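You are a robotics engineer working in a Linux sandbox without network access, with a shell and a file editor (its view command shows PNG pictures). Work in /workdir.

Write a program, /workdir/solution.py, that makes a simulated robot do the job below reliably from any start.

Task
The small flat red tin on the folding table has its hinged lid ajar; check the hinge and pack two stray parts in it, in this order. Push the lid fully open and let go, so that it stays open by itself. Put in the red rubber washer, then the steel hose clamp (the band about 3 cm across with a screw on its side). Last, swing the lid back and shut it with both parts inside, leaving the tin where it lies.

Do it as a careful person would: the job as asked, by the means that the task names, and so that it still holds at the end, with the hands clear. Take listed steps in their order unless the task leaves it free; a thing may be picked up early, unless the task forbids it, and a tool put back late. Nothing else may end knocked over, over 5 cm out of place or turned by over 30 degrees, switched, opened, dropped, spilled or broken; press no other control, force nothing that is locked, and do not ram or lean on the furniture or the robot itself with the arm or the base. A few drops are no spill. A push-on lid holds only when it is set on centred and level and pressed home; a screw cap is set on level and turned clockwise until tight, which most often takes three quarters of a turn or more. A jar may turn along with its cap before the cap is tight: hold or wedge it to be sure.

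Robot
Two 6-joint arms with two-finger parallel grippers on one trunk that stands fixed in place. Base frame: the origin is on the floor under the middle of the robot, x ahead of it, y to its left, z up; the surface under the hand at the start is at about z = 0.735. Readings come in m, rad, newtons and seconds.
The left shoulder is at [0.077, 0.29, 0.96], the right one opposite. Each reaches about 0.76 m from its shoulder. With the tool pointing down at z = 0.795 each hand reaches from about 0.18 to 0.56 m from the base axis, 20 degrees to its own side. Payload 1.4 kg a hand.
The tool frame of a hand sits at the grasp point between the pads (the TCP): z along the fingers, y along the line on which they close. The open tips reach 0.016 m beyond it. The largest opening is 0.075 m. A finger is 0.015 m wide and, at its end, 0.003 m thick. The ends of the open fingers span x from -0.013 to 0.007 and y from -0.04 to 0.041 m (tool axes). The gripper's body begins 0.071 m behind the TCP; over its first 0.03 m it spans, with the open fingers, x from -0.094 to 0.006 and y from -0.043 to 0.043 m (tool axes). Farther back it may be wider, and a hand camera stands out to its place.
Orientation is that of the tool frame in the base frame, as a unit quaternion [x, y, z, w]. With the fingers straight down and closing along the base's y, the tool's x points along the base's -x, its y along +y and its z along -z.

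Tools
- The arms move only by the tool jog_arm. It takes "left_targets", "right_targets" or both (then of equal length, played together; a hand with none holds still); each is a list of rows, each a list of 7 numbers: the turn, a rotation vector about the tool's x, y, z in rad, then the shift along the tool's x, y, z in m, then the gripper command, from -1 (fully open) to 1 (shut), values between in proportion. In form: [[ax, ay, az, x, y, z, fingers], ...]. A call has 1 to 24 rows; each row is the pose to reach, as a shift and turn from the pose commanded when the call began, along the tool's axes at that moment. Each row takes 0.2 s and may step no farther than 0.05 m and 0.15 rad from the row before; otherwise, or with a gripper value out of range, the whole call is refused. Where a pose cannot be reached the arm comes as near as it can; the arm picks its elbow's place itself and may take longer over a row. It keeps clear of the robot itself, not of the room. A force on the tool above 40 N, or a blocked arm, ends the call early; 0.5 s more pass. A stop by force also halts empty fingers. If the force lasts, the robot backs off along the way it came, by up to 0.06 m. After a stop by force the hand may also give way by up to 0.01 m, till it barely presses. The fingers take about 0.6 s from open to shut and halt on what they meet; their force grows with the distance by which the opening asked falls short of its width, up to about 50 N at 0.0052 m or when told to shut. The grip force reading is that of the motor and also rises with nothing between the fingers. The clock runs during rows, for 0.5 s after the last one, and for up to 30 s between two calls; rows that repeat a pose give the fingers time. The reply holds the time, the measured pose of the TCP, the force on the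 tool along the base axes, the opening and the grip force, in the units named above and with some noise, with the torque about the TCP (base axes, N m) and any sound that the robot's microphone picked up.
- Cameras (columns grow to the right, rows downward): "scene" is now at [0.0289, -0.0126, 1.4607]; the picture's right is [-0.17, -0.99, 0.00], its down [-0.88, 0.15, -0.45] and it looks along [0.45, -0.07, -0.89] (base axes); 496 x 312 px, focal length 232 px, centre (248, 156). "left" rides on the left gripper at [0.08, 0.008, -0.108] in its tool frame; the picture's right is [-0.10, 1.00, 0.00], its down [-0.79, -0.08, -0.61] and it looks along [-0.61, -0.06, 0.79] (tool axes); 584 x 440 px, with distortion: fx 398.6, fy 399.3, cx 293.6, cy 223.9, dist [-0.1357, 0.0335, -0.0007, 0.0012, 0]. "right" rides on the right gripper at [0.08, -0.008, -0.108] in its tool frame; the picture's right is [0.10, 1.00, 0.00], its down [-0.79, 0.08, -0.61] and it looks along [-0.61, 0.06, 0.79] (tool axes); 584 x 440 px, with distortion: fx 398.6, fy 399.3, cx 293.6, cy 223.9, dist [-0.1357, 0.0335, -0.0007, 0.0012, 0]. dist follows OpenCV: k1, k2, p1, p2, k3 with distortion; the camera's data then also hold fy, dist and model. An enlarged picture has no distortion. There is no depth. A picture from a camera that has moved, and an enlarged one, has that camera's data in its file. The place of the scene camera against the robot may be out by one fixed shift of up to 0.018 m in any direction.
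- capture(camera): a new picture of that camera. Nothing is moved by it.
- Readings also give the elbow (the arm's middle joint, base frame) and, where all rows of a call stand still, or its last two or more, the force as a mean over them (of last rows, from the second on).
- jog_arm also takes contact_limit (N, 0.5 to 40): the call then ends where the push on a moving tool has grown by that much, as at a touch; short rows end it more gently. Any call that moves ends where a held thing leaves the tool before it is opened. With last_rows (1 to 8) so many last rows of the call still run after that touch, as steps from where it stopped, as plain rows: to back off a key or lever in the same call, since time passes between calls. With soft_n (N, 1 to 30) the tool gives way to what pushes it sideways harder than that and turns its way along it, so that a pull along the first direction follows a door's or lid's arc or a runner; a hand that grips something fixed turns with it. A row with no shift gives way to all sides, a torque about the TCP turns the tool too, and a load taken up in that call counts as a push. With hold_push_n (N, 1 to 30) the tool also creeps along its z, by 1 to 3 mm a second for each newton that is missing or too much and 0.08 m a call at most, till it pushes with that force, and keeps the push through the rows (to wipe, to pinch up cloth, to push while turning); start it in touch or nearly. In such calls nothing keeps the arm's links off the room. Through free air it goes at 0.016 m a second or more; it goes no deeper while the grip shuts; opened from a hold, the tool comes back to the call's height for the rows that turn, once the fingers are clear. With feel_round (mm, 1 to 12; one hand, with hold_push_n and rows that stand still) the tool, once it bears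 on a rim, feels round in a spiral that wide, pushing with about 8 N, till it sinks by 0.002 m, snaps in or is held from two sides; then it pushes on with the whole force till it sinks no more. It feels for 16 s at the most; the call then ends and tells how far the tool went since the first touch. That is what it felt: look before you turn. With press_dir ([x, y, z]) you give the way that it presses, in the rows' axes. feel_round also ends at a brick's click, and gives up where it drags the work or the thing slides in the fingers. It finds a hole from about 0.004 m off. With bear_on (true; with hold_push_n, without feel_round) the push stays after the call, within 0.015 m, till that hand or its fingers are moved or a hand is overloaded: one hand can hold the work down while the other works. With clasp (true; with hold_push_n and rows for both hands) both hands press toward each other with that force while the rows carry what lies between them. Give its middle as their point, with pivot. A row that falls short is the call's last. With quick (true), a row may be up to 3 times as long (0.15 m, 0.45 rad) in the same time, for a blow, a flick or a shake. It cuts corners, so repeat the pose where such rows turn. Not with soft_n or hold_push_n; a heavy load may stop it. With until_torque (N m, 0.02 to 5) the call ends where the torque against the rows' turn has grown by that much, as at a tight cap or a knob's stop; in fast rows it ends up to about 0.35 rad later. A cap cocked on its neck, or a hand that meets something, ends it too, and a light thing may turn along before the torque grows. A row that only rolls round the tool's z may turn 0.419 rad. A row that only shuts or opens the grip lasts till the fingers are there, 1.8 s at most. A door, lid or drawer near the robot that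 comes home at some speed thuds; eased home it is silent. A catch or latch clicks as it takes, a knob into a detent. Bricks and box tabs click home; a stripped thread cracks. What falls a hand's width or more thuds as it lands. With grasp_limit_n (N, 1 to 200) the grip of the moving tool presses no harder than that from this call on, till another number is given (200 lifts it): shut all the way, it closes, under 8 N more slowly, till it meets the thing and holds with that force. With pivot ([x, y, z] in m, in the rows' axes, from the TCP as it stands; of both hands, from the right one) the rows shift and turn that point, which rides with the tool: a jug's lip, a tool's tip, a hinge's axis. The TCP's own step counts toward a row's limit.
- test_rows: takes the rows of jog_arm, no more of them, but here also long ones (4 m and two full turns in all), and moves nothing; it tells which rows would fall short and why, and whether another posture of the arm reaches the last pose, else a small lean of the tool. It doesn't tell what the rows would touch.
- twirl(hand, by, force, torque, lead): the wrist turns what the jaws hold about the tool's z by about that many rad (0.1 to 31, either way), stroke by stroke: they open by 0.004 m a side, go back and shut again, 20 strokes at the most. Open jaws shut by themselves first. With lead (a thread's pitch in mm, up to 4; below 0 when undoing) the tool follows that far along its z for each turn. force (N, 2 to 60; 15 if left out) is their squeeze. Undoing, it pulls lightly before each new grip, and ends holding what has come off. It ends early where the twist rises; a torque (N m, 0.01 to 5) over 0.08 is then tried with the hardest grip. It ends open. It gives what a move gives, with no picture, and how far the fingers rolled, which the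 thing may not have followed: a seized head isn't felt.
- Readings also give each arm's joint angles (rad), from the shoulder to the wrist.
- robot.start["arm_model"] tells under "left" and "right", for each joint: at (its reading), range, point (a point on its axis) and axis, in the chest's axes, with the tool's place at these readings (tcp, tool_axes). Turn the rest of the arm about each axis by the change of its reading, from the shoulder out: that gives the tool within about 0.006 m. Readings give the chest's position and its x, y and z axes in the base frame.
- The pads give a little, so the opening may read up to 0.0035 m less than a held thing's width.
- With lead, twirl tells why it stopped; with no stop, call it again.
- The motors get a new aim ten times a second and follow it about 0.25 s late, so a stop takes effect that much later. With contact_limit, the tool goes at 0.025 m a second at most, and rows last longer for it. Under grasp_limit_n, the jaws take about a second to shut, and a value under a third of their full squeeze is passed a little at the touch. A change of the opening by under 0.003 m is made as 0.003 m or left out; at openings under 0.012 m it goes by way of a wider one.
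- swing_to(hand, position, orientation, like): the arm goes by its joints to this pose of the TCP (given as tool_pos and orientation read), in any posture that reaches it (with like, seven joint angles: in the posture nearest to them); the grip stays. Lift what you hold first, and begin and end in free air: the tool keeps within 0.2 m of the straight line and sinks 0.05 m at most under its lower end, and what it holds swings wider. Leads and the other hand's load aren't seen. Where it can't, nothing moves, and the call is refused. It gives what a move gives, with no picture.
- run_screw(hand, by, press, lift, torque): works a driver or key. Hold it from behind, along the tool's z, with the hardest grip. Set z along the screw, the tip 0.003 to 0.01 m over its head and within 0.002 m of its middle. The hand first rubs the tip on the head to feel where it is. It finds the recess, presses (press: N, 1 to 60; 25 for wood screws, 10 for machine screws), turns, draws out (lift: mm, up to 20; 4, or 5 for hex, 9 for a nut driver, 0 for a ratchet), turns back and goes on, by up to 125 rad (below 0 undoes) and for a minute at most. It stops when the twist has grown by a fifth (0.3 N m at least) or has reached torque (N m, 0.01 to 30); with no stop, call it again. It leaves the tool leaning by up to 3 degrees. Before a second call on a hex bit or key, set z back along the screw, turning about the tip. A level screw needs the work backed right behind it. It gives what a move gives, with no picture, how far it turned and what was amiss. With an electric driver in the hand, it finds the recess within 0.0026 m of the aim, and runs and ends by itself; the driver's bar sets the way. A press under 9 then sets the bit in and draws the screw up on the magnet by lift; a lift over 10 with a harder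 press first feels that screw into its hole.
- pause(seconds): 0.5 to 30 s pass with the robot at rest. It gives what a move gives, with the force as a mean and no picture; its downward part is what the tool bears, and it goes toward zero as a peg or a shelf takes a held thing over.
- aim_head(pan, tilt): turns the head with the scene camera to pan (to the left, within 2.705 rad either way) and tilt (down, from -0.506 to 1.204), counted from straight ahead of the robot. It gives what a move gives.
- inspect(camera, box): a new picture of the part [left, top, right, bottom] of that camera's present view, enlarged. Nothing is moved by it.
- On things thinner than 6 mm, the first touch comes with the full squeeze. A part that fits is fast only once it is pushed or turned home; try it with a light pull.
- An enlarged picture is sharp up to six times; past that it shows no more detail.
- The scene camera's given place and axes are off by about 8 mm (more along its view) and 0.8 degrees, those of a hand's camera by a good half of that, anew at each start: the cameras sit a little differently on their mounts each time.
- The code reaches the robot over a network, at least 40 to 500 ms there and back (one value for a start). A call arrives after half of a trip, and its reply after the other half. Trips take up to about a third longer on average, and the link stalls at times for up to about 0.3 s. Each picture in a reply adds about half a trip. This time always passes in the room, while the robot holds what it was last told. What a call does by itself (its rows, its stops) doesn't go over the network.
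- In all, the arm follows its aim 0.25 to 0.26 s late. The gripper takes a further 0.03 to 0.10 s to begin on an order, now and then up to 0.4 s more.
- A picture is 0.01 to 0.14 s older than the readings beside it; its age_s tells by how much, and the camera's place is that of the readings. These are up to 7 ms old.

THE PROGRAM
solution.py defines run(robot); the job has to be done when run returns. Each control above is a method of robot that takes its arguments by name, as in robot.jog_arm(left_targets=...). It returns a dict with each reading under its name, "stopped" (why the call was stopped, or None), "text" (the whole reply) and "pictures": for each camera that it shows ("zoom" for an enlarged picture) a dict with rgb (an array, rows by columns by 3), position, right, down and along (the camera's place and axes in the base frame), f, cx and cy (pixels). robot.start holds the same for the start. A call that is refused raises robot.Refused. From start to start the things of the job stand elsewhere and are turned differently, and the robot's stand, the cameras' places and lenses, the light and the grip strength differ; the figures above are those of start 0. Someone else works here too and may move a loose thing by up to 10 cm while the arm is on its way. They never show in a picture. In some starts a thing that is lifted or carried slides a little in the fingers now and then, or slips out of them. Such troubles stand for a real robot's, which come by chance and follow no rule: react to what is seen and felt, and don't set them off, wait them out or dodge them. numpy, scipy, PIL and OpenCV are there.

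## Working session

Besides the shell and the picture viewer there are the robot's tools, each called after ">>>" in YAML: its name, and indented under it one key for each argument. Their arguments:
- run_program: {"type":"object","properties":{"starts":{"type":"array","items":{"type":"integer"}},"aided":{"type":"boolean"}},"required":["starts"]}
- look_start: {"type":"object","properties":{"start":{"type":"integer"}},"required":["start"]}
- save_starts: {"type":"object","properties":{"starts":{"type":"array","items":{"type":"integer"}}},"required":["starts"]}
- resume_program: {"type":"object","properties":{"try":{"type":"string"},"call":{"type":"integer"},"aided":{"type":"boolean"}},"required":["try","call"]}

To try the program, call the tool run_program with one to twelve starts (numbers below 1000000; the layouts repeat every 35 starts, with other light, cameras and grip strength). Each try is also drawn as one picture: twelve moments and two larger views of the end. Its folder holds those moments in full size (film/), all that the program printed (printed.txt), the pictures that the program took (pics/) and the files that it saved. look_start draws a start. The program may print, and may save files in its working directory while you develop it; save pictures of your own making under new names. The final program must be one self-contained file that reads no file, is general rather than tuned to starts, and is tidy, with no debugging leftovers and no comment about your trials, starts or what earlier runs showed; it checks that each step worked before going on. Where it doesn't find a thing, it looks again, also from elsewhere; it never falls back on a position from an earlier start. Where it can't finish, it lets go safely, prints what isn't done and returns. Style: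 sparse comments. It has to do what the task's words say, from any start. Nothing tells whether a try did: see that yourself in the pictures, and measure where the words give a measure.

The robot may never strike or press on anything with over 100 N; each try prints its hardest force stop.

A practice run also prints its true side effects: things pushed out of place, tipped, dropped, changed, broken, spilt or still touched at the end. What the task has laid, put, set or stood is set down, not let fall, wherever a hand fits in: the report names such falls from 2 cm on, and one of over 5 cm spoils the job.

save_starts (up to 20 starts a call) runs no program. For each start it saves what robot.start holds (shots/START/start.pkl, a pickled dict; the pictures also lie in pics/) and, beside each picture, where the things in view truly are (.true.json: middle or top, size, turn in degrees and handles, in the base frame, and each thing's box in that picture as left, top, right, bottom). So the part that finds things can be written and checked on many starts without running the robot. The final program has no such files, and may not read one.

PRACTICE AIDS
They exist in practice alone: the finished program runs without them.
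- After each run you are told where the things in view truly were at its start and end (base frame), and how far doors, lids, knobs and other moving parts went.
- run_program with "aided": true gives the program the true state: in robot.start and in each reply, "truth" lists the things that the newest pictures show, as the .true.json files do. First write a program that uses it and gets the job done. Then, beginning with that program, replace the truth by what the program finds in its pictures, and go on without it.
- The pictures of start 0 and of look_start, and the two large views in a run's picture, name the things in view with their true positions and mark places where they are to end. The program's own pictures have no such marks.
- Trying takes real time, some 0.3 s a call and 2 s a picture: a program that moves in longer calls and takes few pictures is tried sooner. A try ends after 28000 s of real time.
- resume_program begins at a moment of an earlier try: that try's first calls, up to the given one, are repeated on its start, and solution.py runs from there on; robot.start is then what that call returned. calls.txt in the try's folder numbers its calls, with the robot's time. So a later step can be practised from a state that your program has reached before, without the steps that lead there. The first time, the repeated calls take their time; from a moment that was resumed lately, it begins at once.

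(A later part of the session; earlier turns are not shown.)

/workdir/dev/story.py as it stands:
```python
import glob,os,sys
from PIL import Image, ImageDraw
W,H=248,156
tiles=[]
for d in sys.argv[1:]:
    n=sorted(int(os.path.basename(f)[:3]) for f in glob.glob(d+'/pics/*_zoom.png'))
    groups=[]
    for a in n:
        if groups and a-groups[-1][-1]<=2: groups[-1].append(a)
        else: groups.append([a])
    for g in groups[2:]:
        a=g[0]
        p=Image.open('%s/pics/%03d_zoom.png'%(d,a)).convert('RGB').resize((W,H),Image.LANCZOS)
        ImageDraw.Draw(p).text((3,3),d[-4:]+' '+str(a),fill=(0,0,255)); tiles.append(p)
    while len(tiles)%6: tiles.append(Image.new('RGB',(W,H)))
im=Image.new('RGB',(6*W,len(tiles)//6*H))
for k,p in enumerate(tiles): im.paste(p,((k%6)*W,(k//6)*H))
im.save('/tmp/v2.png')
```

View /tmp/v.png

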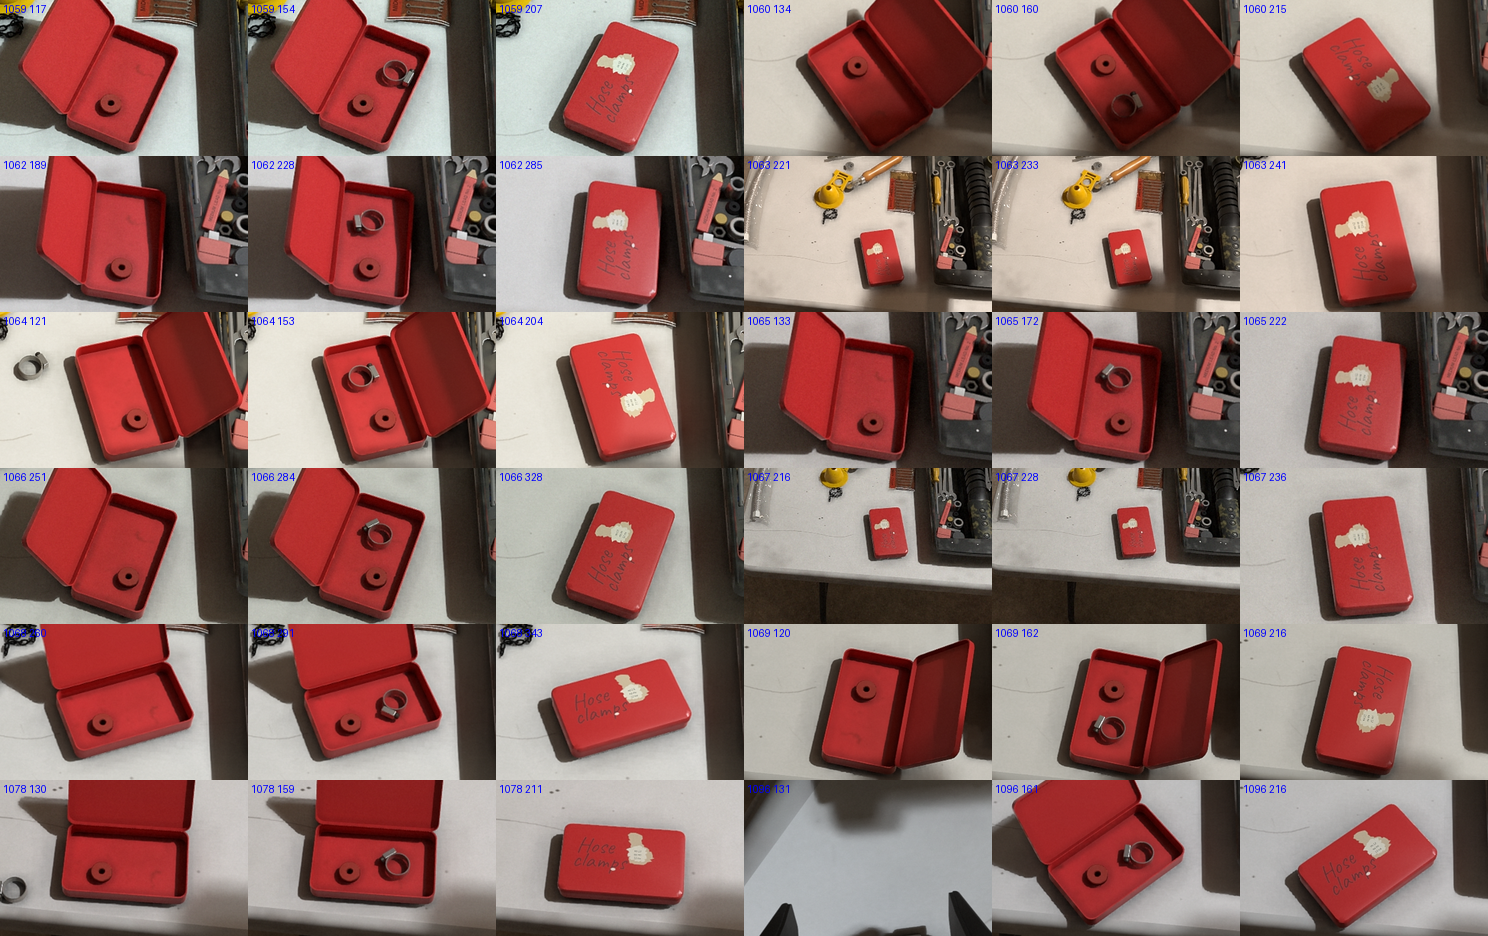

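View /tmp/v3.png

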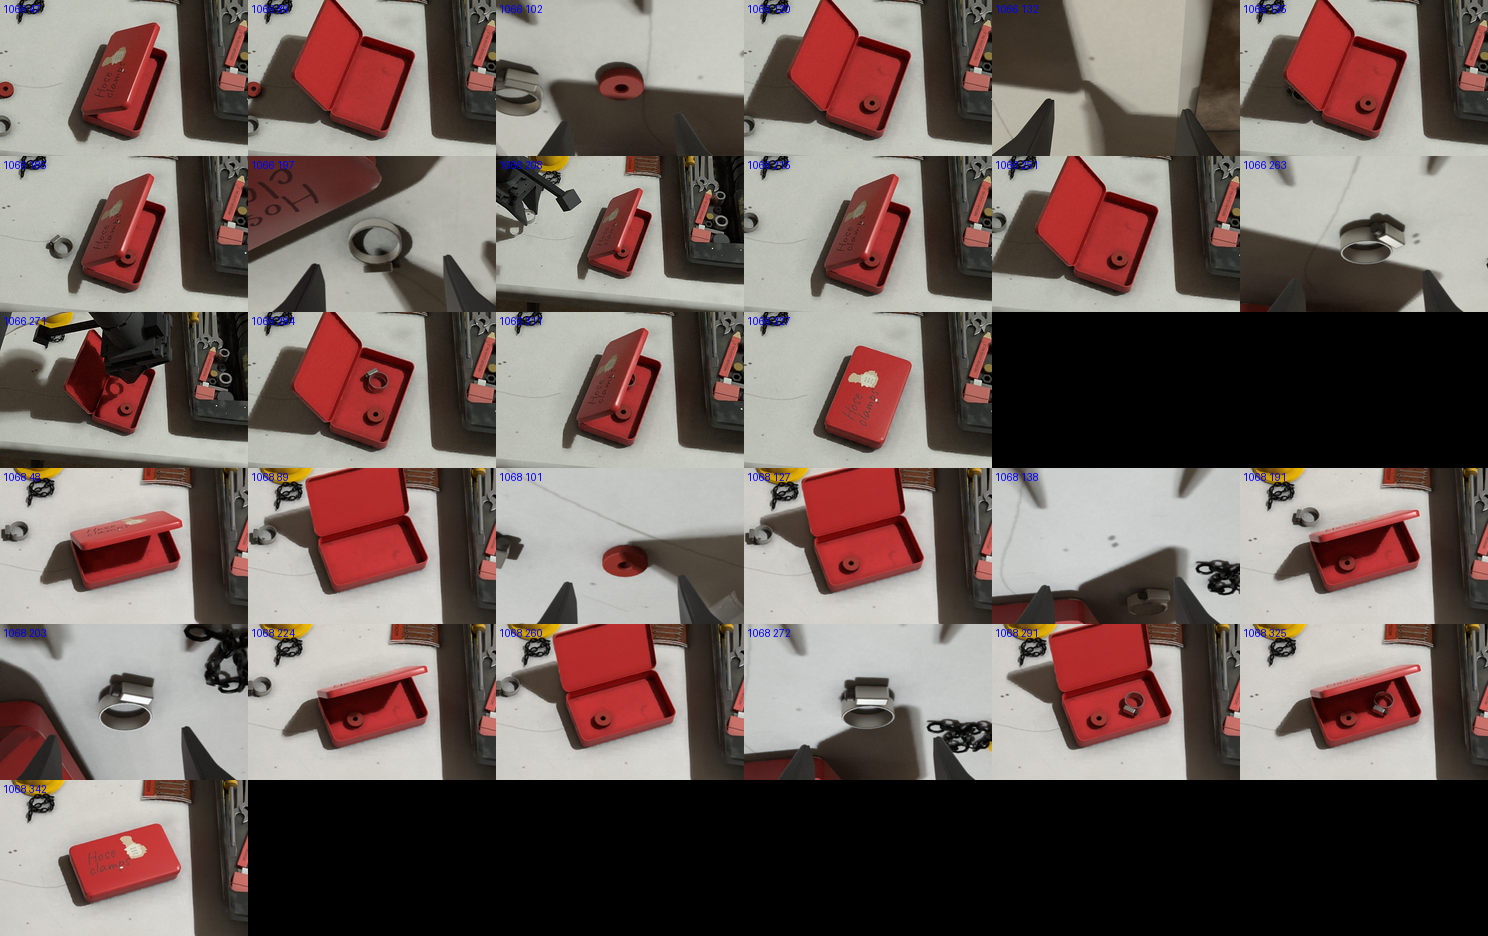

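View /tmp/v2.png

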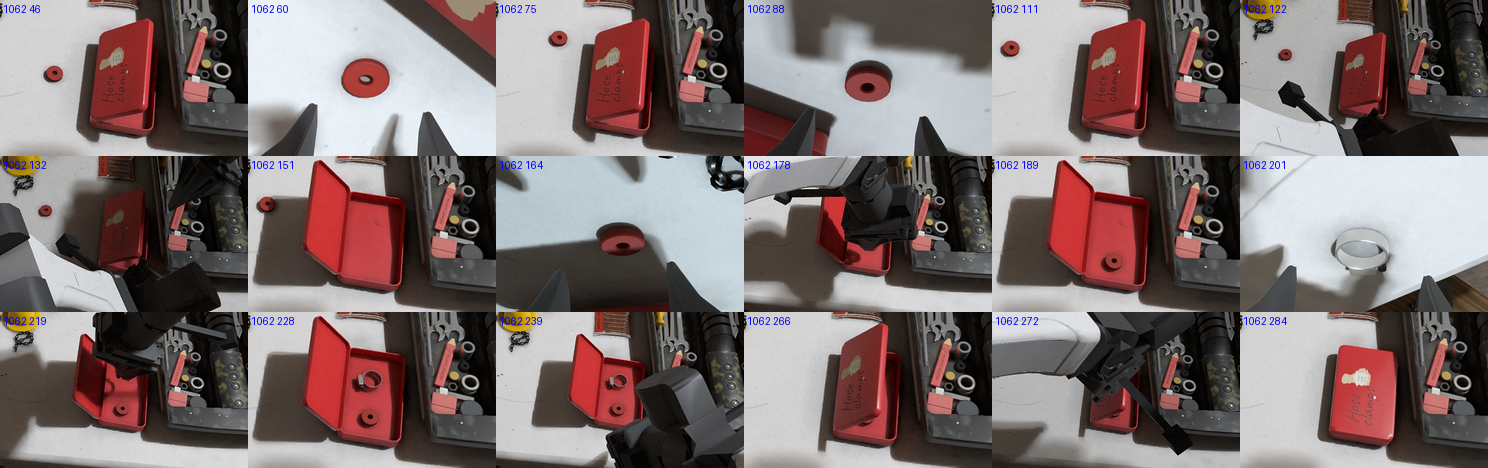

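```bash
cd /workdir; python dev/story.py runs/047_start1063 runs/047_start1067 runs/047_start1096; cmp solution.py runs/047_start1096/solution.py && cmp solution.py runs/045_start1035/solution.py && echo same; cat runs/04[567]_*/printed.txt | sort | uniq -c; grep -l "Backing" runs/04[567]_*/printed.txt | wc -l; grep -il "thud" runs/04[567]_*/*.txt | wc -l; grep -n "#" solution.py | cut -c1-150
```

```text
same
      3 Backing off: the hose clamp is not where it was
      1 Backing off: the other hand lost its hold on the tin
      1 Backing off: the washer is not in the fingers
      6 Backing off: the washer is not where it was
     36 Done: both parts are in the tin and its lid is shut.
11
0
49:# ---------------------------------------------------------------- arm and hand geometry
58:# x, y, depth behind the fingertips, radius
65:# The robot keeps a wider berth round its wrist motors.
171:# ---------------------------------------------------------------- the tin
172:# Its frame: origin under its middle, x along the hinge, y toward the hinge.
268:# ---------------------------------------------------------------- pictures and calibration
416:    # An arm: joint offsets, shift and turn of its shoulder, turn and shift of its camera.
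568:# ---------------------------------------------------------------- finding the parts
673:        # Shadows on the table are warm in tone and never quite black.
678:        # A box's rim stands nearer to the camera than its picture falls on the table.
696:# ---------------------------------------------------------------- moving the arms
852:# ---------------------------------------------------------------- planning
1088:# ---------------------------------------------------------------- the job
1105:    # ------------------------------------------------------------ looking
1260:                # The one place left to look is under the open lid.
1275:    # ------------------------------------------------------------ the lid
1321:    # ------------------------------------------------------------ the parts
1409:    # ------------------------------------------------------------ the order of work
```

View /tmp/v2.png

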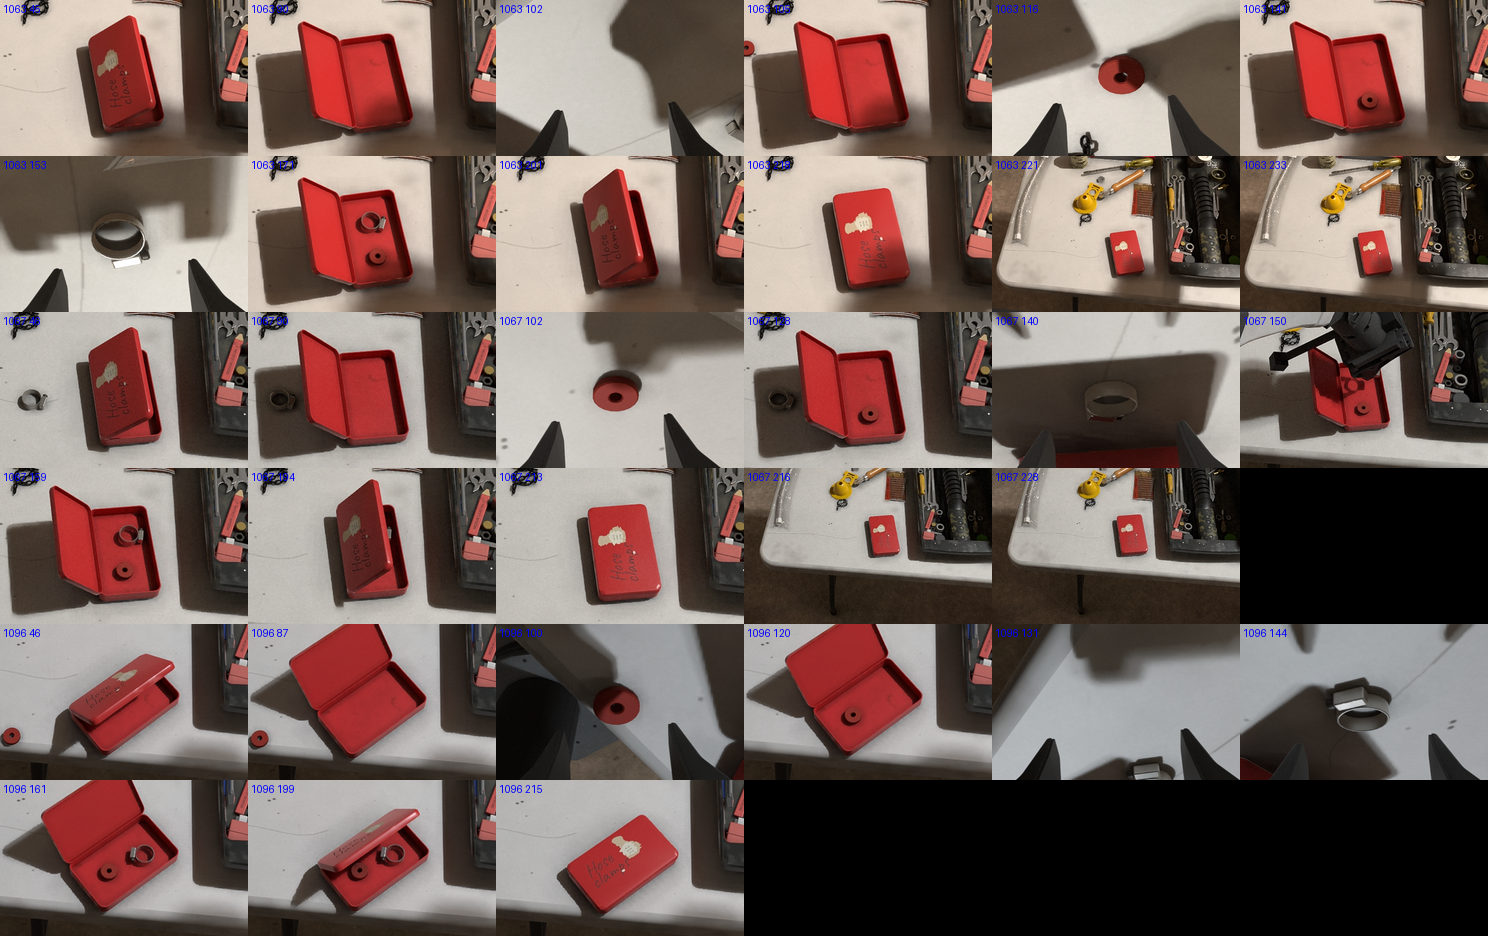

